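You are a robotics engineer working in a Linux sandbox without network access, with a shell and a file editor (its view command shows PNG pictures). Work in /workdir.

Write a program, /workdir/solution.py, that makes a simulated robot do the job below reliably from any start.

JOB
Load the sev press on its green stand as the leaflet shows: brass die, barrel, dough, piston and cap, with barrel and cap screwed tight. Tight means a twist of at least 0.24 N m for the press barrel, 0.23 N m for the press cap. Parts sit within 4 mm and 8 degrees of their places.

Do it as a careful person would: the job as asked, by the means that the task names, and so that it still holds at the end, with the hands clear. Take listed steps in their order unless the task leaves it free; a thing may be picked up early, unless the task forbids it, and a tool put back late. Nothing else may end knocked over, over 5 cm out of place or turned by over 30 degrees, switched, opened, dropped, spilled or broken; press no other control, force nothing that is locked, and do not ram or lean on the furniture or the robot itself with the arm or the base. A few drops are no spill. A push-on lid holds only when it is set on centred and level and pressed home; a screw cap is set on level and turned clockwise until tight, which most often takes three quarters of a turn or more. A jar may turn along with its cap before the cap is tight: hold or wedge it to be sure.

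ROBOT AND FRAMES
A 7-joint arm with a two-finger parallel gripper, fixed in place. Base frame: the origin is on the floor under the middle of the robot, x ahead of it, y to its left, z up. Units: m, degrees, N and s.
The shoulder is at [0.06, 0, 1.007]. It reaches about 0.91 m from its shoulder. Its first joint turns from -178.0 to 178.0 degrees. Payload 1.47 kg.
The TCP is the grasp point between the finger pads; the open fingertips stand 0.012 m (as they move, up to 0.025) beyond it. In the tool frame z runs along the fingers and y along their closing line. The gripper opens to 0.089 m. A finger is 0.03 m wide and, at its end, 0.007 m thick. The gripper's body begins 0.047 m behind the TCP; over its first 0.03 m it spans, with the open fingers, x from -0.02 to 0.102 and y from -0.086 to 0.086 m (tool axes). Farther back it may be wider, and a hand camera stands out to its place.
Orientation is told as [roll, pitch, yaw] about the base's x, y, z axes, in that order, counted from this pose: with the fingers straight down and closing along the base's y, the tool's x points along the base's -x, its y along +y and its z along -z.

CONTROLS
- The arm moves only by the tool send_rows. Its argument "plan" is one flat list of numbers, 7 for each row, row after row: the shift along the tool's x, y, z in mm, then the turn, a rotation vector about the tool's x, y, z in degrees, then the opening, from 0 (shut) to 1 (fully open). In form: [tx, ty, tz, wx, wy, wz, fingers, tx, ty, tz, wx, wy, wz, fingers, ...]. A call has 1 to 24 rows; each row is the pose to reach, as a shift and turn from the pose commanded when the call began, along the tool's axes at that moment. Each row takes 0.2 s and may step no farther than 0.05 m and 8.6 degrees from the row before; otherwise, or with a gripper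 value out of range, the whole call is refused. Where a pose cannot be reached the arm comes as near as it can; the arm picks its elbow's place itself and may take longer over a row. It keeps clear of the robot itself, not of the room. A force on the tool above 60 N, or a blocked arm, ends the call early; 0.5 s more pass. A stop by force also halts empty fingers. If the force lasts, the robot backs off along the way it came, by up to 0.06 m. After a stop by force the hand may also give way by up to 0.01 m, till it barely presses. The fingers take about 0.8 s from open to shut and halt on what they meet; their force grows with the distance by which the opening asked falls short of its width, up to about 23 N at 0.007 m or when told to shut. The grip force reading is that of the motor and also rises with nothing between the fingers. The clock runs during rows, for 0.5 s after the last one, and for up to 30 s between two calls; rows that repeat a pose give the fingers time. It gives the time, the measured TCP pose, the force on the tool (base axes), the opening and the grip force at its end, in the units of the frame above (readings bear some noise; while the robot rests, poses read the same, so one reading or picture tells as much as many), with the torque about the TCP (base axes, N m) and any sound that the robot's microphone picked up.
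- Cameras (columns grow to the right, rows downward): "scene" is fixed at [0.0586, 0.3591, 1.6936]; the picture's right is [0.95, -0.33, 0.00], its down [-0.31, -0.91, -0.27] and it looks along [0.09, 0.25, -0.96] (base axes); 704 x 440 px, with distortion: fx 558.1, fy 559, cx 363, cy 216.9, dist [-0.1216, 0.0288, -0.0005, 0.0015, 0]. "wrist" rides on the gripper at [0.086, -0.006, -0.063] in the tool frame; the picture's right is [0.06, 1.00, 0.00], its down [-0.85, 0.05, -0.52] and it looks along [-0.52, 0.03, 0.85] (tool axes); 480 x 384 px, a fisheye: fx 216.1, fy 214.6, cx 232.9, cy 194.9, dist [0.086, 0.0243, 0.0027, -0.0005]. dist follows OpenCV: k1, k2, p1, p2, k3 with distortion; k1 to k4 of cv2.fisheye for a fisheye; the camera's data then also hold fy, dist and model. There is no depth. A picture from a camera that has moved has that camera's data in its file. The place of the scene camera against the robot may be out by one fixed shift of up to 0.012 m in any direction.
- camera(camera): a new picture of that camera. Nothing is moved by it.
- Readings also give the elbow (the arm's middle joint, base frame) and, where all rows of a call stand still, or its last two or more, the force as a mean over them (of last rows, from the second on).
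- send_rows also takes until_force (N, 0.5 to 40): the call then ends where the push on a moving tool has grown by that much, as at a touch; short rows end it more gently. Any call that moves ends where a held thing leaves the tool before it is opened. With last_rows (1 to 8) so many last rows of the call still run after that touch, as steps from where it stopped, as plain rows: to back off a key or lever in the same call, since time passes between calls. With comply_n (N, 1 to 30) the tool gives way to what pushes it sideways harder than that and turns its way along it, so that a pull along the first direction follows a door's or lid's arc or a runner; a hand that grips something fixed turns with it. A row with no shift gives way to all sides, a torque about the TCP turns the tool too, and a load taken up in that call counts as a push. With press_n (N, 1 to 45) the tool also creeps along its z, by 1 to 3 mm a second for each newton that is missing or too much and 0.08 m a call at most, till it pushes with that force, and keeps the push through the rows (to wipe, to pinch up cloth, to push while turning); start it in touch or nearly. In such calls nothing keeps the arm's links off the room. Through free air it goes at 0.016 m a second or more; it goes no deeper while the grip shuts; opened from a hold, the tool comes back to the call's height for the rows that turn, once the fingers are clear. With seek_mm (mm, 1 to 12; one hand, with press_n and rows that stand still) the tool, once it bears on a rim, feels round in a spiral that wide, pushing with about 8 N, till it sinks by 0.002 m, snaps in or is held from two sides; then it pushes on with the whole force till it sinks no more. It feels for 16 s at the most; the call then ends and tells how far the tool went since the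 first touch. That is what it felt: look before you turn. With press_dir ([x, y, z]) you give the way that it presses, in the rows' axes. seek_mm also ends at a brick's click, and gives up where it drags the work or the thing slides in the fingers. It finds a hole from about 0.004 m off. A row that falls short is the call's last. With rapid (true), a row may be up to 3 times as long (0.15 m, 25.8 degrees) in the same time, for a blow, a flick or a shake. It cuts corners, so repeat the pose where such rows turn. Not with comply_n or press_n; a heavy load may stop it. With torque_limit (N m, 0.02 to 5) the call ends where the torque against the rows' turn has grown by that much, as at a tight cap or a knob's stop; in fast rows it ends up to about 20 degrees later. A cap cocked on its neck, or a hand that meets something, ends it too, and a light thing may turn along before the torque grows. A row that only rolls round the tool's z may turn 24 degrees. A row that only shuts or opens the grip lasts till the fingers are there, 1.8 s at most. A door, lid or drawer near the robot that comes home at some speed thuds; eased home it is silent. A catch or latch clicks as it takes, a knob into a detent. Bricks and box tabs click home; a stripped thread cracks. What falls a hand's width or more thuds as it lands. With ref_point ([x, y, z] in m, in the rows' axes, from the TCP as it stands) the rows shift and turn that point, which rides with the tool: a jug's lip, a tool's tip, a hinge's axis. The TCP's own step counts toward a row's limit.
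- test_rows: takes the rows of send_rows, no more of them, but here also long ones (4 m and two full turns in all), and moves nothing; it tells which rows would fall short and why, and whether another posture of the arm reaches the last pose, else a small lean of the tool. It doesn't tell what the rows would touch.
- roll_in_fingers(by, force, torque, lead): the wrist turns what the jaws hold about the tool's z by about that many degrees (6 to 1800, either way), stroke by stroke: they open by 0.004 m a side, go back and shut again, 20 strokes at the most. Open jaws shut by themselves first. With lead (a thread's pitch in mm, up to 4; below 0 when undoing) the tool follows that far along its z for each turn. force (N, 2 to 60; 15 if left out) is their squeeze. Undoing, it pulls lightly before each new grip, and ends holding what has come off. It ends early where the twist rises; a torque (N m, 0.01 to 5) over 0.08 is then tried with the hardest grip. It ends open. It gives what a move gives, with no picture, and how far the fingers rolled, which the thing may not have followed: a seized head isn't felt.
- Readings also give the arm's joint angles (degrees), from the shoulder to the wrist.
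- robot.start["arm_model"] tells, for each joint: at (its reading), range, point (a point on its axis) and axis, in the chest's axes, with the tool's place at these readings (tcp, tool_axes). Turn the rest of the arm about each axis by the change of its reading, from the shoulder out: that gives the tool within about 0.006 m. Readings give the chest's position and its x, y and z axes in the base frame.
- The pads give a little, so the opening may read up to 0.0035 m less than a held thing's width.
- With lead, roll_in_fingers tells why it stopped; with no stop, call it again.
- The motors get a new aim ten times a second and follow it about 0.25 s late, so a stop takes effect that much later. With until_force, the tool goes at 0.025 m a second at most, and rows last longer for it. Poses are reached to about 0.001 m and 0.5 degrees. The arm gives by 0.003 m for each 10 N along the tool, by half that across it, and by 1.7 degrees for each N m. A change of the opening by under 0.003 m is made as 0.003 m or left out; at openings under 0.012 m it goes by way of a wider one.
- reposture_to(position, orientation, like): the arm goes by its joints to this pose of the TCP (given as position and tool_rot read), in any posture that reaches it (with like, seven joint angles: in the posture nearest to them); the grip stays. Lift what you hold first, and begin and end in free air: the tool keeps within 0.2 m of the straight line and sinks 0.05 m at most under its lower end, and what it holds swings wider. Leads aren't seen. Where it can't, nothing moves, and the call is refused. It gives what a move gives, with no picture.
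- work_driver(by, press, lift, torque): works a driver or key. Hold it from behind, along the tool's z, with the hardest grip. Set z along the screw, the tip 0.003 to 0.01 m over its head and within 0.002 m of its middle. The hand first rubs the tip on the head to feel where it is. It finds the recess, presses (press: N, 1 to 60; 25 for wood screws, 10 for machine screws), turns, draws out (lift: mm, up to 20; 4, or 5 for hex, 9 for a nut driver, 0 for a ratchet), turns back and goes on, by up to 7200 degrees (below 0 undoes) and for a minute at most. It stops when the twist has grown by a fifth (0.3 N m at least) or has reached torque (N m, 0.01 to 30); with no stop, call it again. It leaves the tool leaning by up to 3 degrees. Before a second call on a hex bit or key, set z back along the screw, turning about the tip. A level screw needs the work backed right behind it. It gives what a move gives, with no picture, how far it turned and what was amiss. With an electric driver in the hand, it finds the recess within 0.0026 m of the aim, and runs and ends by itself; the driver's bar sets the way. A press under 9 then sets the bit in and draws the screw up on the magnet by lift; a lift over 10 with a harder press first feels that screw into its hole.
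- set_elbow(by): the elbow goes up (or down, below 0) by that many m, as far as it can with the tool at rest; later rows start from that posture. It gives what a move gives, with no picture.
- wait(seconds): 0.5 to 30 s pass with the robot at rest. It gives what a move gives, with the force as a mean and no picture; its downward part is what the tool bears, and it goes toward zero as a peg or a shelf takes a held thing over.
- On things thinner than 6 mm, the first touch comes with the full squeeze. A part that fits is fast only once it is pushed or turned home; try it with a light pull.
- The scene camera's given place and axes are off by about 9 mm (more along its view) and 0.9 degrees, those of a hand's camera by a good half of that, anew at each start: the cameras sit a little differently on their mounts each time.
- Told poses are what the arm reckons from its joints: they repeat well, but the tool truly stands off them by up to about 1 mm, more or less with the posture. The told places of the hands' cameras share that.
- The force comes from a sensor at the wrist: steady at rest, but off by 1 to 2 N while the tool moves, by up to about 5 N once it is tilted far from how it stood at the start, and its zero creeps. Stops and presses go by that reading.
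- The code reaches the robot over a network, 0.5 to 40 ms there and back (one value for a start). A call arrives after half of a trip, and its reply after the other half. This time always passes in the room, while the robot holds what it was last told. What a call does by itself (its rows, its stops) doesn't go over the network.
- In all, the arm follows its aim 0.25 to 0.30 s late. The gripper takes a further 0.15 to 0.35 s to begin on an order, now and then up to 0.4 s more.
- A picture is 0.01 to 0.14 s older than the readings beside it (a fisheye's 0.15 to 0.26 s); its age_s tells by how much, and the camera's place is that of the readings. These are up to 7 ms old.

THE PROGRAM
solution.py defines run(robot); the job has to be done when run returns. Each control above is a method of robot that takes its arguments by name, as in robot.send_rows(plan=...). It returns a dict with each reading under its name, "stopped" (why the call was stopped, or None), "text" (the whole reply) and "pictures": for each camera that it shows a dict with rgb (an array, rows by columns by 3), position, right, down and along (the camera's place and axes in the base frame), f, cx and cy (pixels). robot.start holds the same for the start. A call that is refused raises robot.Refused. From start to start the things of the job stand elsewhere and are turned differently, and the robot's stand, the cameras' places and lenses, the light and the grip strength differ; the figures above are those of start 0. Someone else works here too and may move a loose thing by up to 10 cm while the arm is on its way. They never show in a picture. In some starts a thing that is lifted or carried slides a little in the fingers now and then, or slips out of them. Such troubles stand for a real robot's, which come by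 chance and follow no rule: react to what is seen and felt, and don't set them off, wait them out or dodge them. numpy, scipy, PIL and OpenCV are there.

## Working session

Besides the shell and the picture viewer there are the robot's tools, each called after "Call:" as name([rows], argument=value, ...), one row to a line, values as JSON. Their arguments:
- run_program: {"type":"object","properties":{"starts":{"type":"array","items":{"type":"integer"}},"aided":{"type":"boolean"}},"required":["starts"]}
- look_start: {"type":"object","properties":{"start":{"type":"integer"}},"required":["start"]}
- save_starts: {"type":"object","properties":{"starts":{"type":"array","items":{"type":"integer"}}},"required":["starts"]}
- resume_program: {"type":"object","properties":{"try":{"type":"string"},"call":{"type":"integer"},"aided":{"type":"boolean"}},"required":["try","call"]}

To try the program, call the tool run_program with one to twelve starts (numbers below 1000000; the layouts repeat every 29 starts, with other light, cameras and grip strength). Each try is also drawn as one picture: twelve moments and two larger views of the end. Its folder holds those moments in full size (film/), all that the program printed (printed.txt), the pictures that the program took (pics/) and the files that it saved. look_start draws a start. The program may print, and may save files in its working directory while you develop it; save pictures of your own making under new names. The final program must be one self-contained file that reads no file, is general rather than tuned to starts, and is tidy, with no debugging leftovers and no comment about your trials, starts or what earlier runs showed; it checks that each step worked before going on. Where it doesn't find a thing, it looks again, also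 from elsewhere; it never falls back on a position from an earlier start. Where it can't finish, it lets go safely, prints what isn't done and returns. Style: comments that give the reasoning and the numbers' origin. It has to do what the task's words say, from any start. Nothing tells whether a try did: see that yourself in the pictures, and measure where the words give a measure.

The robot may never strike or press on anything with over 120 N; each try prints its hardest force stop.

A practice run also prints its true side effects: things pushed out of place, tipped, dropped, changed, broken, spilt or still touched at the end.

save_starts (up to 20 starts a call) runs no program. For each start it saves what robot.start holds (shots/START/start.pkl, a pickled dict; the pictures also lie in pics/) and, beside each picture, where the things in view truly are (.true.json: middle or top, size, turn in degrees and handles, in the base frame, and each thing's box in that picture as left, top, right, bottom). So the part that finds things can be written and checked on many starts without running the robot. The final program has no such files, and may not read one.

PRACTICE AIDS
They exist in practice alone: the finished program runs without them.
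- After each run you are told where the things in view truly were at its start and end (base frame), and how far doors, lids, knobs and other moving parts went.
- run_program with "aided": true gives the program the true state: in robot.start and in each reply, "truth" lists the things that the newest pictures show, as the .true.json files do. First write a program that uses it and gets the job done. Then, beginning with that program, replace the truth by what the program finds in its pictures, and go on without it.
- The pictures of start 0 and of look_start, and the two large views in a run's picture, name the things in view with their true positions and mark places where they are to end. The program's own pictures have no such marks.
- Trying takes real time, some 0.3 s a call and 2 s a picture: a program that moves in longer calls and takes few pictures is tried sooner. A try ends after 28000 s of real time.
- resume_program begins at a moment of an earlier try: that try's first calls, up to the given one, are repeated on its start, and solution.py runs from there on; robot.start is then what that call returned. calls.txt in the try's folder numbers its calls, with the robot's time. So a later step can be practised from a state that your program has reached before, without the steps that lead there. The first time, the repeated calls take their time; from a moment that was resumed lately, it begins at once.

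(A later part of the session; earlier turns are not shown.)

```bash
cd /workdir && wc -l src/*.py dev/*.py && cat src/00_head.py src/10_geometry.py src/15_hand.py src/20_view.py src/30_shape.py
```

```text
     9 src/00_head.py
    79 src/10_geometry.py
    44 src/15_hand.py
    82 src/20_view.py
   181 src/30_shape.py
    59 src/40_stand.py
   182 src/50_search.py
    46 src/60_chain.py
   109 src/65_arm.py
    43 src/68_grips.py
   184 src/70_pilot.py
   466 src/80_job.py
    40 dev/base0.py
    53 dev/base1.py
     9 dev/cam.py
    71 dev/exp1.py
    77 dev/exparm.py
    24 dev/lib.py
     7 dev/prep.py
    14 dev/run1.py
    17 dev/sheet.py
     7 dev/show.py
    11 dev/t0.py
     7 dev/t1.py
    10 dev/t10.py
    14 dev/t11.py
    15 dev/t2.py
    24 dev/t3.py
     7 dev/t4.py
     9 dev/t5.py
    20 dev/t6.py
     7 dev/t7.py
    25 dev/t8.py
    14 dev/t9.py
    17 dev/tab.py
    35 dev/v0.py
    72 dev/wrap.py
  2090 total
"""Load the sev press."""
import contextlib
import itertools

import cv2
import numpy as np
from scipy import ndimage
from scipy.optimize import least_squares
from scipy.spatial.transform import Rotation


# ---------------------------------------------------------------- geometry

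X, Y, UP = np.eye(3)
SHOULDER = np.array([0.06, 0.0, 1.007])
FINGERS_DOWN = np.diag([-1.0, 1.0, -1.0])  # the tool's axes at roll = pitch = yaw = 0
OPEN = 0.0888                              # the opening as it reads when fully open


def unit(v):
    return v / np.maximum(np.linalg.norm(v, axis=-1, keepdims=True), 1e-12)


def rot(axis, degrees):
    return Rotation.from_rotvec(unit(np.asarray(axis, float)) * np.radians(degrees)).as_matrix()


def swing(a, b):
    """Rotation vector of the shortest turn from direction a to direction b."""
    cross = np.cross(a, b)
    if np.linalg.norm(cross) < 1e-9 and a @ b < 0:
        return unit(np.cross(a, [0.6, 0.8, 0.1])) * np.pi
    return unit(cross) * np.arctan2(np.linalg.norm(cross), a @ b)


def turned(vector):
    return Rotation.from_rotvec(vector).as_matrix()


def rotvec(R):
    return Rotation.from_matrix(R).as_rotvec()


def angle(a, b):
    return np.degrees(np.arccos(np.clip((a * b).sum(-1), -1, 1)))


def wrap(degrees):
    return (degrees + 180) % 360 - 180


def heading(degrees):
    return np.array([np.cos(np.radians(degrees)), np.sin(np.radians(degrees)), 0.0])


def azimuth(v):
    return np.degrees(np.arctan2(v[..., 1], v[..., 0]))


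def bearing(p):
    """Direction in which a point lies from the shoulder."""
    return azimuth(p - SHOULDER)


def flat(v):
    """Length of a vector as seen from above."""
    return np.linalg.norm(np.asarray(v)[..., :2], axis=-1)


def at_height(p, z):
    return np.array([p[0], p[1], z])


def attitude(side, lean=0.0, toward=0.0):
    """Tool axes: camera on the given side, fingers swung by `lean` toward an azimuth."""
    return rot(heading(toward - 90), lean) @ rot(UP, side - 180) @ FINGERS_DOWN


def camera_side(R):
    """The side on which the camera is once the fingers are swung straight down."""
    x, z = R[..., 0], R[..., 2]
    return azimuth(x + z * x[..., 2:] / (1.001 - z[..., 2:]))


def level_grid(centre, half, step, z):
    g = np.arange(-half, half + step / 2, step)
    x, y = np.meshgrid(centre[0] + g, centre[1] + g, indexing="ij")
    return np.stack([x, y, np.full_like(x, z)], -1)


# ---------------------------------------------------------------- the hand's shape

def tip_reach(width):
    """How far the fingertips stand beyond the TCP.

    They ride on swinging links, so they follow an arc from 12 mm (open) to 25 mm (shut).
    """
    return 0.025 - 0.013 * (np.clip(width, 0, OPEN) / OPEN) ** 3


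def prism(near, far, step):
    """Points (m) on the solid between two rectangles, each (z, x from, to, y from, to) in mm."""
    spans = near[2] - near[1], near[4] - near[3], near[0] - far[0]
    ticks = [np.linspace(0, 1, int(np.ceil(span / step)) + 1) for span in spans]
    share = np.stack(np.meshgrid(*ticks), -1).reshape(-1, 3)
    u, v, w = share[((share == 0) | (share == 1)).any(1)].T
    z, x0, x1, y0, y1 = (np.outer(1 - w, near) + np.outer(w, far)).T
    return np.stack([x0 + u * (x1 - x0), y0 + v * (y1 - y0), z], 1) / 1000


def hand_pieces(width, grow=0):
    """The gripper's convex pieces in the tool frame, as measured in pictures of it."""
    y, tip = 500 * width, 1000 * tip_reach(width)
    sections = [((tip + grow, -15.5, 15.5, y, y + 7), (tip - 41, -15.5, 15.5, y, y + 7), 9),      # pad
                ((tip - 9, -9, 9, y + 7, y + 13), (tip - 41, -9, 9, y + 7, y + 13), 12),          # its rib
                ((tip - 41, -14, 14, y + 2, y + 16), (tip - 68, -14, 14, y - 8, y + 40), 15),     # links
                ((tip - 68, -9, 9, y + 10, y + 40), (tip - 90, -9, 9, y + 10, y + 42), 20)]
    wider = grow * np.array([0, -1, 1, -1, 1])
    finger = [prism(near + wider, far + wider, step) for near, far, step in sections]
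    body = prism((-48, -25, 25, -51, 51) + wider, (-155, -38, 38, -51, 51) + wider, 22)
    return finger + [piece * [1, -1, 1] for piece in finger] + [body]


def hand_points(width, eye):
    """Points all over gripper, camera and wrist; `eye` is the camera's place in the tool frame."""
    x, y, z = 1000 * eye
    camera = x - 16, x + 22, y - 16, y + 16
    return np.vstack(hand_pieces(width) + [
        prism((z + 3, *camera), (z - 34, *camera), 20),
        prism((z - 20, x - 20, x - 10, -6, 6), (-125, 35, 45, -6, 6), 20),       # its bracket
        prism((-82, -58, -32, -20, 20), (-120, -58, -32, -20, 20), 26),          # block on the back
        prism((-155, -35, 35, -35, 35), (-300, -38, 38, -38, 38), 36)])


# ---------------------------------------------------------------- pictures

def lookup(image, uv):
    """Bilinear samples of an image at pixel positions; zero outside it."""
    points = uv.reshape(-1, 2).astype(np.float32)
    count = len(points)
    padded = np.zeros((count // 1024 + 1, 1024, 2), np.float32)  # remap wants a modest 2-D map
    padded.reshape(-1, 2)[:count] = points
    out = cv2.remap(image, padded, None, cv2.INTER_LINEAR)
    return out.reshape((-1,) + image.shape[2:])[:count].reshape(uv.shape[:-1] + image.shape[2:])


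class View:
    """One picture with its camera. `hand` is the tool's (position, axes, opening) in it."""

    def __init__(self, picture, hand=None, mount=np.zeros(6)):
        self.lens = picture
        self.hand = hand
        self.told_p = np.array(picture["position"], float)
        self.told_axes = Rotation.from_matrix(
            np.array([picture["right"], picture["down"], picture["along"]], float)).as_matrix()
        self.rgb = np.asarray(picture["rgb"], np.float32)
        # In logarithms, exposure and colour cast are mere offsets. Hue counts for more than
        # brightness, because shadows and glints change mainly the latter.
        r, g, b = np.moveaxis(np.log(cv2.GaussianBlur(self.rgb, (0, 0), 0.7) + 15), -1, 0)
        self.colour = np.stack([0.25 * (r + g + b), (r + g) / 2 - b, 1.2 * (r - g)], -1)
        self.slope = [cv2.Sobel(self.colour, -1, *d, scale=0.125) for d in ((1, 0), (0, 1))]
        self.remount(mount)
        self.mask_hand()

    def remount(self, mount):
        """Correct the told camera pose by a shift and a rotation vector in camera axes."""
        self.p = self.told_p + mount[:3] @ self.told_axes
        self.axes = turned(mount[3:]) @ self.told_axes

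    def project(self, points):
        x, y, z = np.moveaxis((points - self.p) @ self.axes.T, -1, 0)
        k = self.lens["dist"]
        if self.lens["model"] == "fisheye":
            r = np.hypot(x, y) + 1e-12
            t = np.arctan2(r, z)
            t2 = t * t
            gain = t * (1 + t2 * (k[0] + t2 * (k[1] + t2 * (k[2] + t2 * k[3]))))
            gain = np.where(t < 1.4, gain, 9.0) / r  # beyond the lens's field: off the picture
            u, v = x * gain, y * gain
        else:
            x, y = x / np.maximum(z, 1e-3), y / np.maximum(z, 1e-3)
            r2 = np.minimum(x * x + y * y, 1.5)
            gain = 1 + r2 * (k[0] + r2 * (k[1] + r2 * k[4]))
            u = x * gain + 2 * k[2] * x * y + k[3] * (r2 + 2 * x * x)
            v = y * gain + 2 * k[3] * x * y + k[2] * (r2 + 2 * y * y)
        return np.stack([self.lens["cx"] + self.lens["f"] * u,
                         self.lens["cy"] + self.lens["fy"] * v], -1)

    def mask_hand(self):
        """Mark the pixels that show the room: not the hand, nor the fisheye's black corners."""
        rows, columns = self.rgb.shape[:2]
        self.clear = np.zeros((rows, columns), np.float32)
        self.clear[2:-2, 2:-2] = 1
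        if self.hand is None:
            return
        v, u = np.mgrid[:rows, :columns]
        self.clear[np.hypot(u - self.lens["cx"], v - self.lens["cy"]) > 0.53 * columns] = 0
        p, R, width = self.hand
        for piece in hand_pieces(width, grow=2):
            uv = self.project(p + piece @ R.T)
            uv = uv[np.abs(uv - [columns / 2, rows / 2]).max(1) < columns]
            if len(uv) > 2:
                cv2.fillConvexPoly(self.clear, cv2.convexHull(uv.round().astype(np.int32)), 0)

    def contrast(self, uv, normal):
        """Change of colour per pixel across an edge with the given normal."""
        return (lookup(self.slope[0], uv) * normal[..., :1]
                + lookup(self.slope[1], uv) * normal[..., 1:])

    def trace(self, points, tangents):
        """Pixels and edge normals of outline points, and which of them are in plain sight."""
        uv = self.project(points)
        along = unit(self.project(points + 2e-4 * tangents) - uv)
        return uv, along[..., ::-1] * [1, -1], lookup(self.clear, uv) > 0.99


# ---------------------------------------------------------------- shapes

# Every part is a stack of tubes round its own z axis: (from z, to z, outer radius, bore
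# radius) in mm, for a press whose barrel is 100 mm long. The whole set is scaled by one
# factor, which is measured on the stand. The cap's last tube is its handle, along x.
RING_TOP, RING_BORE = 81.9, 28
TUBES = {
    "stand": [(0, 4.3, 61.3, 0), (66, 66.3, 34.4, 19.4), (66.3, RING_TOP, 34.4, RING_BORE)],
    "legs": [(0, 40, 50, 0), (40, 66, 43, 0)],  # only as an obstacle
    "die": [(0, 4, 25.6, 0)],
    "steel die": [(0, 4, 25.6, 0)],
    "barrel": [(0, 99.5, 25.3, 23.3)],
    "dough": [(1, 64, 21.1, 0)],
    "piston": [(0, 9.5, 22.2, 0), (9.5, 30.8, 7.4, 0)],
    "cap": [(0, 14.2, 29, 26.2), (14.2, 14.5, 29, 0), (14.5, 27.7, 8.5, 0), (27.7, 84, 4.5, 0),
            (-34.2, 34.2, 6.8, 0)],
}
HANDLE_HEIGHT = 89
LENGTH = {kind: tubes[-1][1] for kind, tubes in TUBES.items()} | {"cap": HANDLE_HEIGHT + 6.8}


class Part:
    """A shape at a place: p is the middle of its foot, R its axes."""

    def __init__(self, kind, p, R, scale):
        self.kind, self.p, self.R, self.scale = kind, np.array(p, float), R, scale
        self.axis = R[:, 2]
        self.middle = self.point(LENGTH[kind] / 2)

    def moved(self, shift, turn=np.eye(3), about=None):
        """This part turned about a point (its middle by default) and then shifted."""
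        about = self.middle if about is None else about
        return Part(self.kind, about + turn @ (self.p - about) + shift, turn @ self.R, self.scale)

    def carried(self, p, R):
        """This part, given in the tool's frame, as it stands with the tool at a pose."""
        return Part(self.kind, p + R @ self.p, R @ self.R, self.scale)

    def in_tool(self, p, R):
        return self.carried(-p @ R, R.T)

    def upturned(self):
        return self.moved(0, rot(self.R[:, 0], 180))

    def skin(self):
        """Points spread over the part's outside."""
        a = np.radians(np.arange(0, 360, 30))
        return np.vstack([p + np.stack([radius * np.cos(a), radius * np.sin(a), 0 * a + z], 1) @ R.T
                          for p, R, z0, z1, radius, _ in self.tubes()
                          for z in np.linspace(z0, z1, int((z1 - z0) / 0.025) + 2)])

    def point(self, height):
        """The point of the axis at a height given in the drawing's mm."""
        return self.p + self.axis * height * self.scale / 1000

    def tubes(self):
        """(origin, axes, from z, to z, radius, bore) of each tube, in the base frame."""
        for i, tube in enumerate(TUBES[self.kind]):
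            sizes = np.array(tube) * self.scale / 1000
            if (self.kind, i) == ("cap", 4):
                yield (self.point(HANDLE_HEIGHT), self.R[:, [1, 2, 0]], *sizes)
            else:
                yield (self.p, self.R, *sizes)

    def outline(self, eye, spacing=3):
        """Points and tangents of all rims, and of the tubes' sides as seen from `eye`."""
        points, tangents = [], []
        for drawn, (p, R, z0, z1, radius, bore) in zip(TUBES[self.kind], self.tubes()):
            local, along = [], []
            for r, nominal in ((radius, drawn[2]), (bore, drawn[3])):
                if nominal == RING_BORE:  # chamfered, so it shows no sharp rim
                    continue
                a = np.linspace(0, 2 * np.pi, int(2 * np.pi * nominal / spacing), endpoint=False)
                cos, sin = np.cos(a), np.sin(a)
                for z in (z0, z1):
                    local.append(np.stack([r * cos, r * sin, 0 * a + z], 1))
                    along.append(np.stack([-sin, cos, 0 * a], 1))
            e = (eye - p) @ R
            graze = np.arccos(min(1, radius / max(flat(e), 1e-9)))
            z = np.linspace(z0, z1, int((drawn[1] - drawn[0]) / spacing) + 2)[1:-1]
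            for sign in (1, -1):
                a = np.arctan2(e[1], e[0]) + sign * graze
                local.append(np.stack([0 * z + radius * np.cos(a), 0 * z + radius * np.sin(a), z], 1))
                along.append(np.tile(sign * UP, (len(z), 1)))
            points.append(p + np.vstack(local) @ R.T)
            tangents.append(np.vstack(along) @ R.T)
        return np.vstack(points), np.vstack(tangents)

    def hides(self, points, eye, grow=-0.0002):
        """Whether the line from each point to the eye passes through this part."""
        hidden = np.zeros(points.shape[:-1], bool)
        for p, R, z0, z1, radius, bore in self.tubes():
            start = (points - p) @ R
            ray = (eye - p) @ R - start + 1e-12
            a = ray[..., 0] ** 2 + ray[..., 1] ** 2
            mid = -(ray[..., 0] * start[..., 0] + ray[..., 1] * start[..., 1]) / a
            miss = start[..., 0] ** 2 + start[..., 1] ** 2 - a * mid ** 2
            outer = np.sqrt(np.maximum((radius + grow) ** 2 - miss, 0) / a)
            inner = np.sqrt(np.maximum((bore - grow) ** 2 - miss, 0) / a) if bore else 0
            t0 = (z0 - grow - start[..., 2]) / ray[..., 2]
            t1 = (z1 + grow - start[..., 2]) / ray[..., 2]
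            enter = np.maximum(np.maximum(np.minimum(t0, t1), mid - outer), 0)
            leave = np.minimum(np.minimum(np.maximum(t0, t1), mid + outer), 1)
            hidden |= (enter < leave) & ((enter < mid - inner) | (leave > mid + inner))
        return hidden

    def distance(self, points):
        """Distance of points from the part, its bores taken as filled; below 0 inside."""
        nearest = np.full(points.shape[:-1], np.inf)
        for p, R, z0, z1, radius, _ in self.tubes():
            local = (points - p) @ R
            side = flat(local) - radius
            end = np.maximum(z0 - local[..., 2], local[..., 2] - z1)
            outside = np.hypot(np.maximum(side, 0), np.maximum(end, 0))
            nearest = np.minimum(nearest, outside + np.minimum(np.maximum(side, end), 0))
        return nearest


def sighted(part, view, others, spacing=3):
    """Indices, pixels and normals of the outline points that a view can show."""
    points, tangents = part.outline(view.p, spacing)
    uv, normal, shown = view.trace(points, tangents)
    shown &= ~part.hides(points, view.p)
    for other in others:
        shown &= ~other.hides(points, view.p)
    return np.flatnonzero(shown), uv[shown], normal[shown]


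def find_edges(view, uv, normal, reach):
    """Offset in pixels and strength of the best edge within `reach` along each normal."""
    offsets = np.arange(-reach - 0.5, reach + 0.75, 0.5)
    across = view.contrast(uv[:, None] + offsets[:, None] * normal[:, None], normal[:, None])
    strength = ndimage.gaussian_filter1d(np.linalg.norm(across, axis=-1), 0.8, axis=1, mode="nearest")
    left, mid, right = strength[:, :-2], strength[:, 1:-1], strength[:, 2:]
    merit = np.sqrt(mid) * (mid >= left) * (mid > right) * np.exp(-0.7 * (offsets[1:-1] / reach) ** 2)
    best = np.arange(len(uv)), merit.argmax(1)
    bend = np.minimum(left[best] - 2 * mid[best] + right[best], -1e-9)
    shift = np.clip(0.25 * (left[best] - right[best]) / bend, -0.25, 0.25)  # top of a parabola
    return offsets[1:-1][best[1]] + shift, mid[best] * (merit[best] > 0)


def fit(build, spread, views, others=(), reaches=(6, 4, 3, 2, 1.5, 1.5)):
    """Move a model's outline onto the edges in several views at once.

    build(x) gives the part for the parameters x, which are expected within `spread` of
    zero. Each round pairs outline points with edges and takes robust Gauss-Newton steps.
    Returns the parameters.
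    """
    spread = np.array(spread, float)
    x = np.zeros(len(spread))
    for reach in reaches:
        part = build(x * spread)
        seen = [sighted(part, view, others) for view in views]
        edges = [find_edges(v, uv, normal, reach) for v, (_, uv, normal) in zip(views, seen)]
        offset, strength = (np.concatenate(column) for column in zip(*edges))
        columns = []
        for nudge in 0.01 * np.eye(len(x)):
            part = build((x + nudge) * spread)
            columns.append(np.concatenate([
                ((v.project(part.outline(v.p)[0][index]) - uv) * normal).sum(1) / 0.01
                for v, (index, uv, normal) in zip(views, seen)]))
        J = np.array(columns).T
        step = np.zeros(len(x))
        for _ in range(6):
            weight = np.minimum(strength / 0.05, 1) / (1 + ((offset - J @ step) / (0.3 * reach)) ** 2)
            step = np.linalg.solve(J.T * weight @ J + np.eye(len(x)), J.T * weight @ offset - x)
        x += step
    return x * spread


def support(part, views, others=()):
    """Share of the visible outline that lies on an edge, to within a pixel."""
    hits = []
    for view in views:
        _, uv, normal = sighted(part, view, others)
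        offset, strength = find_edges(view, uv, normal, 2)
        hits.append((np.abs(offset) < 1) * np.clip(strength / 0.02 - 0.5, 0, 1))
    hits = np.concatenate(hits)
    return hits.sum() / (len(hits) + 5)
```

```bash
cd /workdir && cat src/40_stand.py src/50_search.py
```

```text
# ---------------------------------------------------------------- the stand

TABLE_GUESS = 0.745  # table height, good to 2 cm; it only starts the search


def stand_likeness(view, centre, half, step):
    """Map of how much each place looks like a green disc with a brass ring above it."""
    hue = view.colour - np.median(view.colour[(view.clear > 0) & (view.rgb.max(2) > 30)], 0)
    green = np.clip((-hue[..., 2] - 0.10) / 0.15, 0, 1) * view.clear
    brass = np.clip((hue[..., 1] - 0.10) / 0.25, 0, 1) * view.clear
    grid = level_grid(centre, half, step, TABLE_GUESS)
    green = lookup(green, view.project(grid + 0.005 * UP))
    brass = lookup(brass, view.project(grid + 0.07 * UP))

    def mean(image, inner, outer):
        r = flat(level_grid((0, 0), np.ceil(outer / step) * step, step, 0))
        ring = ((r >= inner) & (r <= outer)).astype(np.float32)
        return cv2.filter2D(image, -1, ring / ring.sum())

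    base = mean(green, 0, 0.056) - mean(green, 0.068, 0.085)
    ring = mean(brass, 0.024, 0.033) - (mean(brass, 0, 0.014) + mean(brass, 0.042, 0.05)) / 2
    return grid, np.maximum(base, 0) * np.maximum(ring, 0)


def peaks(score, size, floor, most):
    """Indices of the highest local maxima of a map."""
    found = np.argwhere((score == ndimage.maximum_filter(score, size)) & (score > floor))
    return sorted(map(tuple, found), key=lambda index: -score[index])[:most]


def calibrate(views, rough):
    """Find the stand and the wrist camera's true mounting together.

    The stand is bolted down, so whatever it seems to move between views from all sides
    is the camera's error. Parameters: stand shift (3), scale (1), mount (6).
    """
    spread = np.array([0.03, 0.03, 0.01, 0.06] + [0.005] * 3 + [0.01] * 3)

    def build(x):
        for view in views:
            view.remount(x[4:])
        return Part("stand", rough + x[:3], np.eye(3), 1 + x[3])

    # The colour blobs bring the model within a few pixels, from where the edges take over.
    build(0 * spread)
    blobs = []
    for view in views:
        grid, score = stand_likeness(view, rough, 0.14, 0.002)
        blobs.append(view.project(grid.reshape(-1, 3)[score.argmax()] + 0.07 * UP))

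    def misses(x):
        ring = build(x * spread).point(70)
        return np.concatenate([x] + [(v.project(ring) - uv) / 2 for v, uv in zip(views, blobs)])

    first = least_squares(misses, 0 * spread, loss="soft_l1").x * spread
    x = first + fit(lambda x: build(first + x), spread, views, reaches=(10, 8, 6, 4, 3, 2, 2, 1.5, 1.5))
    return build(x), x[4:]


# ---------------------------------------------------------------- searching the table

# How each part can rest: (tilt of its axis in degrees, height of its underside in m). The
# first is how it is laid out, the others are how it may land after a slip. The cap and the
# piston lean where rim and top both touch; the dies lie on the pegs of their rest.
RESTS = {
    "die": [(0, 0.0195), (0, 0)],
    "steel die": [(0, 0.0195)],
    "barrel": [(90, 0), (0, 0)],
    "dough": [(0, 0), (90, 0)],
    "piston": [(0, 0), (125, 0), (90, 0)],
    "cap": [(106, 0), (0, 0)],
}
CELL = 0.002   # about one pixel of a picture taken from high above the table
LAYER = 0.005


def resting(kind, tilt, turn, middle, floor, scale):
    """A part whose middle is above a given place and whose lowest point is at `floor`."""
    part = Part(kind, np.zeros(3), rot(UP, turn) @ rot(X, tilt), scale)
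    lowest = part.outline(UP)[0][:, 2].min()
    return part.moved(at_height(middle - part.middle, floor - lowest))


def edge_layers(views, grid, count):
    """Level slices through the space over the table, holding the edges that the views share.

    An edge is a complex number of twice its angle, so that either sign of contrast adds
    up; its size levels off at 1, so that a faint rim counts as much as a glaring one.
    """
    layers = np.zeros((count,) + grid.shape[:2], np.complex64)
    for i, layer in enumerate(layers):
        points = (grid + i * LAYER * UP).astype(np.float32)
        total = 0.3
        for view in views:
            uv = view.project(points)
            colour = lookup(view.colour, uv)
            slope = (cv2.Sobel(colour, -1, 0, 1) + 1j * cv2.Sobel(colour, -1, 1, 0)) / 8
            edge = (slope * slope).sum(-1)
            weight = cv2.erode(lookup(view.clear, uv), None) * unit(view.p - points)[..., 2] ** 4
            layer += weight * edge / (np.abs(edge) + 0.03 ** 2)
            total = total + weight
        layer /= total
    return layers


def sweep(layers, part):
    """How well the edges bear out a part (given at the origin) at each place of the slices."""
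    eye = part.middle + UP
    points, tangents = part.outline(eye, 4)
    shown = ~part.hides(points, eye) & (flat(tangents) > 0.7)
    cells = np.round(points[shown] / [CELL, CELL, LAYER]).astype(int)
    normals = -(tangents[shown] @ [1, -1j, 0]) ** 2
    margin = 32  # cells: half the longest part
    size = layers.shape[1] - 2 * margin
    score = np.zeros((size, size), np.complex64)
    for (i, j, k), normal in zip(cells + [margin, margin, 0], normals.astype(np.complex64)):
        score += layers[min(k, len(layers) - 1), i:i + size, j:j + size] * normal
    return np.pad(score.real, margin) / len(cells)


def refine(part, views, others, reaches=(4, 3, 2, 1.5)):
    """Fit the pose of a part that is about where it is given."""
    def build(x):
        return part.moved(x[:3], turned(x[3:]))

    return build(fit(build, [0.004, 0.004, 0.002, 0.1, 0.1, 0.15], views, others, reaches))


def best_of(parts, views, others):
    """The best supported of several fits, with its support."""
    return max(((part, support(part, views, others)) for part in parts), key=lambda pair: pair[1])


def tipped(part):
    """A part and the same tipped four ways, as by the stand's foot or the table's edge."""
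    side = azimuth(part.R[:, 0])
    return [part] + [part.moved(0, rot(heading(side + k), 10)) for k in range(0, 360, 90)]


def yellowness(part, height, radius, views):
    """Median yellow-against-blue on a circle round a part's axis, in the drawing's mm."""
    circle = np.array([heading(a) for a in range(0, 360, 15)]) @ part.R.T
    points = part.point(height) + circle * radius * part.scale / 1000
    samples = [lookup(v.colour, uv)[lookup(v.clear, uv) > 0.99, 1]
               for v in views for uv in [v.project(points)]]
    return np.median(np.concatenate(samples + [[0]]))


def find_parts(kinds, views, centre, room):
    """The most likely pose of each kind of part within 0.4 m of a point."""
    stand = room.press[0]
    grid = level_grid(centre, 0.46, CELL, room.table)
    layers = edge_layers(views, grid, 23)  # up to the height of an upright barrel
    possible = (flat(grid - stand.p) > 0.05) & (room.leaflet.distance(grid) > 0)
    # Brass is yellower than steel by about 0.5; the stand's ring shows how brass looks today.
    least_brass = yellowness(stand, RING_TOP, 31, views) - 0.3
    found = []
    for kind in kinds:
        for unusual, (tilt, raised) in enumerate(RESTS[kind]):
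            period = 360 if tilt and kind in ("cap", "piston") else 180 if tilt or kind == "cap" else 1
            poses = [resting(kind, tilt, turn, np.zeros(3), raised, stand.scale)
                     for turn in range(0, period, 10)]
            scores = np.array([sweep(layers, pose) for pose in poses])
            best = scores.max(0) * possible
            for i, j in peaks(best, 9, 0.2, 4):
                part = refine(poses[scores[:, i, j].argmax()].moved(grid[i, j]), views, room.press)
                share = support(part, views, room.press)
                if 0.3 < share < 0.65 and not unusual and kind in ("dough", "cap"):
                    part, share = best_of([refine(guess, views, room.press) for guess in tipped(part)],
                                          views, room.press)
                if "die" not in kind or (kind == "die") == (yellowness(part, 4, 18, views) > least_brass):
                    found.append((share + best[i, j] - 0.2 * bool(unusual), part))
    # True parts score 1.1 to 1.7. The surest go first, and no two can share a place.
    parts = {}
    for merit, part in sorted(found, key=lambda pair: -pair[0]):
        if merit > 0.7 and all(flat(other.middle - part.middle) > 0.035 for other in parts.values()):
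            parts.setdefault(part.kind, part)
    return parts


def find_free_spots(views, room):
    """Places where plain table top reaches at least 6 cm to all sides, roomiest first."""
    step = 0.004
    grid = level_grid(room.press[0].p, 0.36, step, room.table)
    colour, rough, seen = 0, 0, 1e-6
    for view in views:
        uv = view.project(grid)
        weight = lookup(view.clear, uv) * unit(view.p - grid)[..., 2] ** 8
        colour = colour + weight[..., None] * lookup(view.colour, uv)
        rough = rough + weight * lookup(cv2.dilate(np.hypot(*view.slope).max(2), None), uv)
        seen = seen + weight
    colour /= seen[..., None]
    colour -= np.median(colour[flat(grid - room.press[0].p) < 0.2], 0)
    # Shadows darken the top by up to a third, but hardly change its hue.
    bare = (np.abs(colour + [0.08, 0, 0]) < [0.25, 0.12, 0.1]).all(2) & (rough < 0.035 * seen) & (seen > 0.1)
    width = ndimage.distance_transform_edt(np.pad(bare & (room.leaflet.distance(grid) > 0.02), 1))
    width = width[1:-1:8, 1:-1:8] * step
    return [grid[8 * i, 8 * j] for i, j in peaks(width, 1, 0.06, None)]


class Leaflet:
    """A printed board, 0.42 m wide and 0.265 m high, that leans back by 25 degrees."""

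    SLOPE = np.tan(np.radians(25))

    def __init__(self, foot, away):
        self.foot, self.axes = foot, rot(UP, away)

    def distance(self, points):
        back, side, up = np.moveaxis((points - self.foot) @ self.axes, -1, 0)
        face = (up * self.SLOPE - back) / np.hypot(1, self.SLOPE)
        # Its blank margins leave its place unsure by 2 cm to either side.
        return np.max([face, np.abs(side) - 0.23, up - 0.27, back - 0.2], 0)


def find_leaflet(views, stand):
    """The leaning plane on which the print looks the same from all viewpoints."""
    step, heights = 0.003, np.arange(0.04, 0.2, 0.008)
    grid = level_grid(stand.p, 0.6, step, stand.p[2]).astype(np.float32)
    prints = [(cv2.GaussianBlur(v.colour, (0, 0), 1.2) - cv2.GaussianBlur(v.colour, (0, 0), 4))
              * cv2.erode(v.clear, None, iterations=5)[..., None] for v in views]
    slices = []
    for z in heights:
        seen = np.array([lookup(image, v.project(grid + z * UP)) for v, image in zip(views, prints)])
        seen /= np.linalg.norm(seen, axis=-1, keepdims=True) + 0.04
        slices.append((seen.sum(0) ** 2 - (seen ** 2).sum(0)).sum(-1))
    middle = (len(grid) - 1) / 2
    aways = bearing(stand.p) + np.arange(-70, 71, 2)
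    scores = np.zeros((len(aways),) + grid.shape[:2], np.float32)
    for away, score in zip(aways, scores):
        for z, agreement in zip(heights, slices):
            warp = cv2.getRotationMatrix2D((middle, middle), -away, 1)
            warp[1, 2] -= z * Leaflet.SLOPE / step
            score += cv2.warpAffine(agreement, warp, agreement.shape) / len(heights)
    scores = ndimage.uniform_filter1d(scores, round(0.38 / step), axis=2, mode="constant")
    k, i, j = np.unravel_index(scores.argmax(), scores.shape)
    # The print is densest on the board's right, so its middle is 2 cm left of the peak.
    foot = np.array([i - middle, j - middle, 0]) * step + 0.02 * Y
    return Leaflet(stand.p + rot(UP, aways[k]) @ foot, aways[k])
```

```bash
cd /workdir && cat src/60_chain.py src/65_arm.py src/68_grips.py src/70_pilot.py
```

```text
# ---------------------------------------------------------------- kinematics

class Chain:
    """The arm's kinematics, for many poses at once. Joint angles are in degrees."""

    def __init__(self, start):
        model, chest = start["arm_model"], np.array(start["chest position"])
        self.at, self.axis = np.array(model["at"]), unit(np.array(model["axis"]))
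        self.point, self.tcp = chest + model["point"], chest + model["tcp"]
        self.tool = np.array(model["tool_axes"]).T
        # Keep 10 degrees from every stop, and the elbow from being straight or folded up.
        self.low, self.high = (np.array(model["range"]) + [10, -10]).T
        self.low[3], self.high[3] = 36, 168

    def forward(self, q):
        """TCP positions, tool axes, and a point and the axis of each joint."""
        R, shift = np.tile(np.eye(3), (len(q), 1, 1)), np.zeros((len(q), 3))
        points, axes = [], []
        for point, axis, change in zip(self.point, self.axis, np.radians(q - self.at).T):
            points.append(R @ point + shift)
            axes.append(R @ axis)
            R = R @ turned(change[:, None] * axis)
            shift = points[-1] - R @ point
        return R @ self.tcp + shift, R @ self.tool, np.stack(points, 1), np.stack(axes, 1)

    def solve(self, P, R):
        """Elbow-up joint angles for tool poses, and their strain: 0 easy, inf out of reach."""
        out = bearing(P - 0.25 * R[:, :, 2])  # the wrist is 0.25 m behind the TCP
        q = np.tile([0.0, 20, 0, 100, 0, 60, 0], (len(P), 1))
        q[:, 0], q[:, 6] = out, wrap(out - camera_side(R))
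        for _ in range(24):
            p, r, points, axes = self.forward(q)
            miss = np.hstack([P - p, 0.2 * rotvec(R @ r.transpose(0, 2, 1))])
            J = np.concatenate([np.cross(axes, p[:, None] - points), 0.2 * axes], 2)
            J[:, 2] = 0  # the third joint would only swing the elbow aside
            gram = J.transpose(0, 2, 1) @ J + 2e-4 * np.eye(6)
            step = np.degrees(J @ np.linalg.solve(gram, miss[..., None]))[..., 0]
            q += step / np.maximum(np.abs(step).max(1, keepdims=True) / 20, 1)
            q[:, 6] = wrap(q[:, 6])
            q[:, :6] = np.clip(q, self.low, self.high)[:, :6]
        spare = np.minimum(q - self.low, self.high - q).min(1)
        # A straight wrist makes its two roll joints race, so it counts as strain too.
        strain = np.clip(1 - spare / 15, 0, 1) + np.clip(1 - q[:, 5] / 25, 0, 1.5)
        return q, np.where((np.linalg.norm(miss, axis=1) < 0.0005) & (spare >= 0), strain, np.inf)


# ---------------------------------------------------------------- the arm

class Setback(Exception):
    """A step did not come out as planned; it may be tried afresh."""


TURN_STEP = 8  # degrees a row; the robot takes up to 8.6


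class Arm:
    """The robot's controls, in terms of base-frame poses, and its latest readings."""

    def __init__(self, robot):
        self.robot = robot
        self.chain = Chain(robot.start)
        self.read(robot.start)
        self.opening = OPEN
        self.mount = np.zeros(6)
        camera = robot.start["pictures"]["wrist"]
        self.eye = (camera["position"] - self.p) @ self.R
        # Things are best seen a little above the picture's middle, away from the fingers.
        self.gaze = unit(np.array(camera["along"]) - 0.1 * np.array(camera["down"])) @ self.R

    def read(self, reply):
        self.p = np.array(reply["position"], float)
        self.R = Rotation.from_euler("xyz", reply["tool_rot"], degrees=True).as_matrix() @ FINGERS_DOWN
        self.joints = np.array(reply["joint angles"], float)
        self.width, self.squeeze = reply["grip_width"], reply["gripper_force"]
        self.force, self.torque = np.array(reply["wrist_force"]), np.array(reply["torque"])
        self.stopped = reply["stopped"] or ""

    def plan(self, P, R):
        """Rows for a list of poses. Counting from the measured pose cancels the arm's sag."""
        rows = np.column_stack([1000 * (P - self.p) @ self.R, np.degrees(rotvec(self.R.T @ R)),
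                                np.full(len(P), np.clip(self.opening / OPEN, 0, 1))])
        return rows.ravel().tolist()

    def follow(self, P, R, **options):
        """Go through poses until they are done or the robot stops; tells whether all were done."""
        for first in range(0, max(len(P) - 1, 1), 23):  # calls overlap by a row
            rows = P[first:first + 24], R[first:first + 24]
            self.read(self.robot.send_rows(plan=self.plan(*rows), **options))
            if self.stopped and not any(word in self.stopped for word in ("asked", "left the tool")):
                raise Setback("the arm met something")
            if self.stopped or not self.is_at(rows[0][-1], rows[1][-1], 0.004, 2):
                return False
        return True

    def is_at(self, p, R, distance, degrees):
        return (np.linalg.norm(p - self.p) < distance
                and np.linalg.norm(rotvec(self.R.T @ R)) < np.radians(degrees))

    def can_follow(self, P, R):
        some = np.unique(np.linspace(0, len(P) - 1, 24).round().astype(int))
        try:
            return not self.robot.test_rows(plan=self.plan(P[some], R[some])).get("would fall short")
        except self.robot.Refused:
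            return False

    def line(self, p, R, step, rests=0):
        """Poses along a straight line, the last one repeated for the arm to come to rest."""
        turn = rotvec(R @ self.R.T)
        count = int(max(np.linalg.norm(p - self.p) / step, np.degrees(np.linalg.norm(turn)) / TURN_STEP)) + 1
        share = np.minimum(np.arange(1, count + rests + 1) / count, 1)[:, None]
        return self.p + share * (p - self.p), turned(share * turn) @ self.R

    def slide(self, p, R=None, step=0.012):
        """A short straight move, repeated once if it leaves the tool off by 0.7 mm or more."""
        R = self.R if R is None else R
        for _ in range(3):
            self.follow(*self.line(p, R, step, rests=2))
            if self.is_at(p, R, 0.0007, 0.6):
                break

    def feel(self, p, force, step, R=None):
        """Go straight toward a point until a touch; returns the way that is left.

        The force reading jumps as the arm sets off, so a touch has to be felt twice.
        """
        R = self.R if R is None else R
        touch = None
        for _ in range(6):
            if self.follow(*self.line(p, R, step), until_force=force):
                break
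            if touch is not None and np.linalg.norm(self.p - touch) < 0.0015:
                break
            touch = self.p
        return np.linalg.norm(p - self.p)

    def grip(self, opening):
        self.opening = min(opening, OPEN)
        for _ in range(2):  # the robot cuts the call short if a part shifts in the fingers
            if self.follow(*self.line(self.p, self.R, 1, rests=2)):
                break

    def settle_elbow(self):
        """Undo the sideways drift that the elbow gathers over many rows, the tool staying put."""
        q, strain = self.chain.solve(self.p[None], self.R[None])
        if np.isfinite(strain[0]) and 35 < np.abs(q[0] - self.joints).max() < 120:
            told = Rotation.from_matrix(self.R @ FINGERS_DOWN).as_euler("xyz", degrees=True)
            with contextlib.suppress(self.robot.Refused):
                self.read(self.robot.reposture_to(position=self.p.tolist(), orientation=told.tolist(),
                                                  like=q[0].tolist()))

    def look(self):
        picture = self.robot.camera(camera="wrist")["pictures"]["wrist"]
        return View(picture, (self.p, self.R, self.width), self.mount)


# ---------------------------------------------------------------- grips

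GIRTH = {"die": 51.2, "barrel": 51.2, "dough": 42.4, "piston": 15.2, "cap": 9.2}

# Ways to hold each part, best first: (least and most slant between the fingers and the way
# down the part's axis, height of the grip on the axis, mm that the fingertips pass it by).
# The slant is also the hand's lean once the part is upright.
GRIPS = {
    "die": [(0, 30, 2, 3), (0, 20, 2, 1), (10, 20, 2, -1.5)],
    "barrel": [(50, 130, 50, 16), (50, 130, 50, 9), (0, 130, 70, 13), (50, 180, 30, 13)],
    "dough": [(0, 30, 58, 9), (40, 90, 46, 12)],
    "piston": [(0, 20, 25, 10), (0, 110, 27, 6)],
    "cap": [(40, 140, 52, 10), (40, 140, 56, 6)],
}


def girth(part):
    return GIRTH[part.kind] * part.scale / 1000


def tool_axes(fingers, closing):
    return np.stack([np.cross(closing, fingers), closing, fingers], -1)


def grips(part, most_lean):
    """Tool poses that hold a part, what speaks against each, and a name for how it holds."""
    # Rolls count from straight down for a lying part, from outward for a standing one.
    first = -UP if abs(part.axis[2]) < 0.8 else heading(bearing(part.middle))
    first = unit(first - part.axis * (first @ part.axis))
    across = turned(np.radians(np.arange(0, 360, 10))[:, None] * part.axis) @ first
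    found = []
    for rank, (least, most, height, depth) in enumerate(GRIPS[part.kind]):
        for slant, side in itertools.product(range(least, most + 1, 10), (1, -1)):
            fingers = across * np.sin(np.radians(slant)) - part.axis * np.cos(np.radians(slant))
            for R in tool_axes(fingers, side * np.cross(part.axis, across)):
                lean = angle(R[:, 2], -UP)
                if lean <= most_lean:
                    p = part.point(height) + R[:, 2] * (depth / 1000 - tip_reach(girth(part)))
                    found.append((p, R, 0.3 * rank + lean / 100 + abs(R[2, 1]), (rank, slant, side)))
    P, R, cost, holds = zip(*found)
    return np.array(P), np.array(R), np.array(cost), holds


# ---------------------------------------------------------------- finding ways

AMPLE = 0.03    # a gap from which on more room brings no gain
CLUTTER = 0.02  # height of the low things that are not modelled: saucer, die rest, sweet box
LOOSE = 0.075   # height of the tallest loose part, the dough, which may have been put anywhere
AROUND = np.vstack([np.eye(3), -np.eye(3)])


class Room:
    """What is known to stand on the table."""

    def __init__(self):
        self.table = TABLE_GUESS
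        self.leaflet = None
        self.press = []  # the stand and the parts fixed on it
        self.loose = {}
        self.spots = []

    def others(self, kind):
        return self.press + [part for part in self.loose.values() if part.kind != kind]

    def gap(self, points, but=None):
        """Distance of points from everything on the table but one kind of part."""
        gap = np.full(points.shape[:-1], AMPLE)
        if not self.press:
            return gap
        stand = self.press[0]
        for part in self.others(but) + [Part("legs", stand.p, stand.R, stand.scale)]:
            near = ((points - part.middle) ** 2).sum(-1) < 0.11 ** 2
            gap[near] = np.minimum(gap[near], part.distance(points[near]))
        return np.minimum(gap, self.leaflet.distance(points))


def crowding(gap):
    """Cost of a gap: slight down to 6 mm, then steep. The models err on the large side by 4 mm."""
    cost = 0.4 * (1 - gap / AMPLE) + np.maximum(0.006 - gap, 0) / 0.002
    return np.where(gap > -0.004, cost, np.inf)


class Pilot:
    """Takes the hand, and what it holds, about the room without touching anything."""

    def __init__(self, arm, room):
        self.arm, self.room = arm, room
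        self.held = None  # the part in the fingers, in the tool's frame

    def hand(self, width=None):
        return hand_points(self.arm.width if width is None else width, self.arm.eye)

    def spread(self, P, R, q, body):
        """Base-frame points of a body that rides with the tool, followed by the forearm's."""
        joints = self.arm.chain.forward(q)[2]
        forearm = np.linspace(joints[:, 5], joints[:, 3], 6, axis=1)[:, :, None] + 0.055 * AROUND
        return np.concatenate([P[:, None] + body @ R.transpose(0, 2, 1),
                               forearm.reshape(len(P), -1, 3)], 1)

    def cost(self, P, R, back=0, width=None, but=None):
        """How awkward tool poses are when entered straight from P + back; inf if impossible."""
        body = self.hand(width)
        total = np.zeros(len(P))
        for share in (0, 1, 0.25, 0.6) if np.any(back) else (0,):
            live = np.flatnonzero(np.isfinite(total))
            if not len(live):
                break
            at = (P + share * back)[live]
            q, strain = self.arm.chain.solve(at, R[live])
            points = self.spread(at, R[live], q, body)
            floor = np.full(points.shape[1], CLUTTER - 0.004)
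            floor[:len(body)][body[:, 2] > -0.015] = -0.0045  # fingers may go down to the table
            gap = np.minimum(self.room.gap(points, but), points[..., 2] - self.room.table - floor)
            total[live] = np.maximum(total[live], strain + crowding(gap.min(1)))
        return total

    def raised(self, p, R, body, height):
        """Joints for a pose lifted until all of the body is that high, and drawn within reach."""
        lift = max(self.room.table + height - (p + body @ R.T)[:, 2].min(), 0)
        pulls = np.arange(-0.1, 0.2, 0.02)
        P = p + lift * UP - pulls[:, None] * heading(bearing(p))
        q, strain = self.arm.chain.solve(P, np.tile(R, (len(P), 1, 1)))
        return q[np.argmin(strain + 25 * np.abs(pulls))]

    def routes(self, p, R):
        """Clear ways to a pose, lowest first. Blending joint angles keeps them within reach."""
        arm, chain = self.arm, self.arm.chain
        body = np.vstack([self.hand()] + ([self.held.skin()] if self.held else []))
        goal = chain.solve(p[None], R[None])[0][0]
        for height in (0, 0.11, 0.16, 0.22, 0.27, 0.33):
            stops = [self.raised(*pose, body, height) for pose in ((arm.p, arm.R), (p, R)) if height]
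            stops = [arm.joints, *stops, goal]
            q = np.vstack([np.linspace(a, b, int(np.abs(b - a).max() / 2) + 2)
                           for a, b in zip(stops, stops[1:])])
            P, axes = chain.forward(q)[:2]
            points = self.spread(P, axes, q, body)
            gap = np.minimum(self.room.gap(points), AMPLE).min(1)
            headroom = points[..., 2].min(1) - self.room.table - LOOSE
            # The ends may be in tight places, but the way has to open out from there.
            gone = np.r_[0, np.linalg.norm(np.diff(points, axis=0), axis=2).max(1).cumsum()]
            if all((room >= np.minimum(np.minimum(room[0] + 0.1 * gone, room[-1] + 0.1 * (gone[-1] - gone))
                                       - 0.004, need)).all() for room, need in ((gap, 0.02), (headroom, 0))):
                yield self.paced(q, P, axes, p, R)

    def paced(self, q, P, axes, p, R):
        """Rows along a finely sampled way, ending at rest exactly at its goal."""
        shifts = np.linalg.norm(np.diff(P, axis=0), axis=1) / (0.02 if self.held else 0.03)
        turns = np.degrees(np.linalg.norm(rotvec(axes[1:] @ axes[:-1].transpose(0, 2, 1)), axis=1))
        rows = np.r_[0, np.maximum(np.maximum(shifts, turns / (TURN_STEP - 0.5)), 1e-6).cumsum()]
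        count = int(rows[-1]) + 1
        share = np.minimum(np.arange(1, count + 3) / count, 1)
        paced = np.column_stack([np.interp(share * rows[-1], rows, joint) for joint in q.T])
        way, axes = self.arm.chain.forward(paced)[:2]
        return way + np.outer(1 - share, self.arm.p - P[0]) + np.outer(share, p - P[-1]), axes

    def travel(self, P, R, cost, back=0):
        """Go to P + back of the cheapest pose that can be reached; returns its index."""
        arm = self.arm
        if self.room.gap(arm.p + self.hand() @ arm.R.T).min() >= AMPLE and not self.held:
            arm.settle_elbow()
        starts = P + back
        for index in np.argsort(cost)[:min(12, np.isfinite(cost).sum())]:
            for _ in range(3):  # a move may be cut short with nothing amiss
                clear = (way for way in self.routes(starts[index], R[index])
                         if arm.can_follow(np.vstack([way[0], P[index]]), np.vstack([way[1], R[index, None]])))
                way = next(clear, None)
                if way is None:
                    break
                arrived = arm.follow(*way)
                self.check_hold()
                if arrived:
                    return index
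        raise Setback("no clear way was found")

    def swivel(self, p, R):
        """Turn the hand on the spot, whichever way round its joints allow."""
        arm = self.arm
        q = np.linspace(arm.joints, arm.chain.solve(p[None], R[None])[0][0], 100)
        axes = self.paced(q, *arm.chain.forward(q)[:2], p, R)[1]
        arm.follow(np.linspace(arm.p, p, len(axes)), axes)
        arm.slide(p, R)

    def look_from(self, p, R):
        """A picture from a pose, or from the nearest one within reach."""
        pulls = np.arange(-0.2, 0.3, 0.02)
        P, R = p - pulls[:, None] * heading(bearing(p)), np.tile(R, (len(pulls), 1, 1))
        self.travel(P, R, self.cost(P, R) + 50 * np.abs(pulls))
        return self.arm.look()

    def overview(self, centre):
        """Five pictures from above the leaflet's height that cover 0.35 m round a point."""
        views = []
        for ahead, left, lean in ((-0.17, -0.08, 10), (-0.04, -0.13, 25), (-0.04, 0.03, 25),
                                  (-0.04, 0.19, 25), (-0.17, 0.12, 10)):
            p = at_height(centre + rot(UP, bearing(centre)) @ [ahead, left, 0], self.room.table + 0.31)
            views.append(self.look_from(p, attitude(bearing(centre), lean, bearing(centre))))
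        return views

    def close_views(self, part):
        """Two pictures of a place from about 0.2 m, their lines of sight well apart."""
        arm, out = self.arm, bearing(part.middle)
        choices = np.array(list(itertools.product((0.2, 0.25, 0.31), (0, 15, 30, 45), range(-140, 141, 20))))
        R = np.array([attitude(out + side, lean, out) for _, lean, side in choices])
        sights = R @ arm.gaze
        eyes = part.middle - choices[:, :1] * sights
        P = eyes - R @ arm.eye
        cost = self.cost(P, R) + choices @ [8, 0.005, 0] + angle(sights, -UP) / 100
        lines = np.linspace(part.middle, eyes, 12, axis=1)[:, 3:]
        cost += 2 * (1 - self.room.gap(lines, part.kind).min(1) / AMPLE)
        cost[self.room.gap(P[:, None] + self.hand() @ R.transpose(0, 2, 1)).min(1) < 0.02] = np.inf
        views = []
        for _ in range(2):
            turn = np.abs(choices[:, 2] - wrap(camera_side(arm.R) - bearing(arm.p)))
            index = self.travel(P, R, cost + turn / 1000)
            views.append(arm.look())
            cost += np.maximum(40 - angle(sights, sights[index]), 0) / 10
        return views

    def check_hold(self):
        if self.held is None:
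            return
        # Fingers told to shut close up when they lose a part; on dough they only go slack.
        if self.arm.width < girth(self.held) - (0.012 if self.held.kind == "dough" else 0.005) or self.arm.squeeze < 0.8:
            self.held = None
            raise Setback("it slipped out of the fingers")
```

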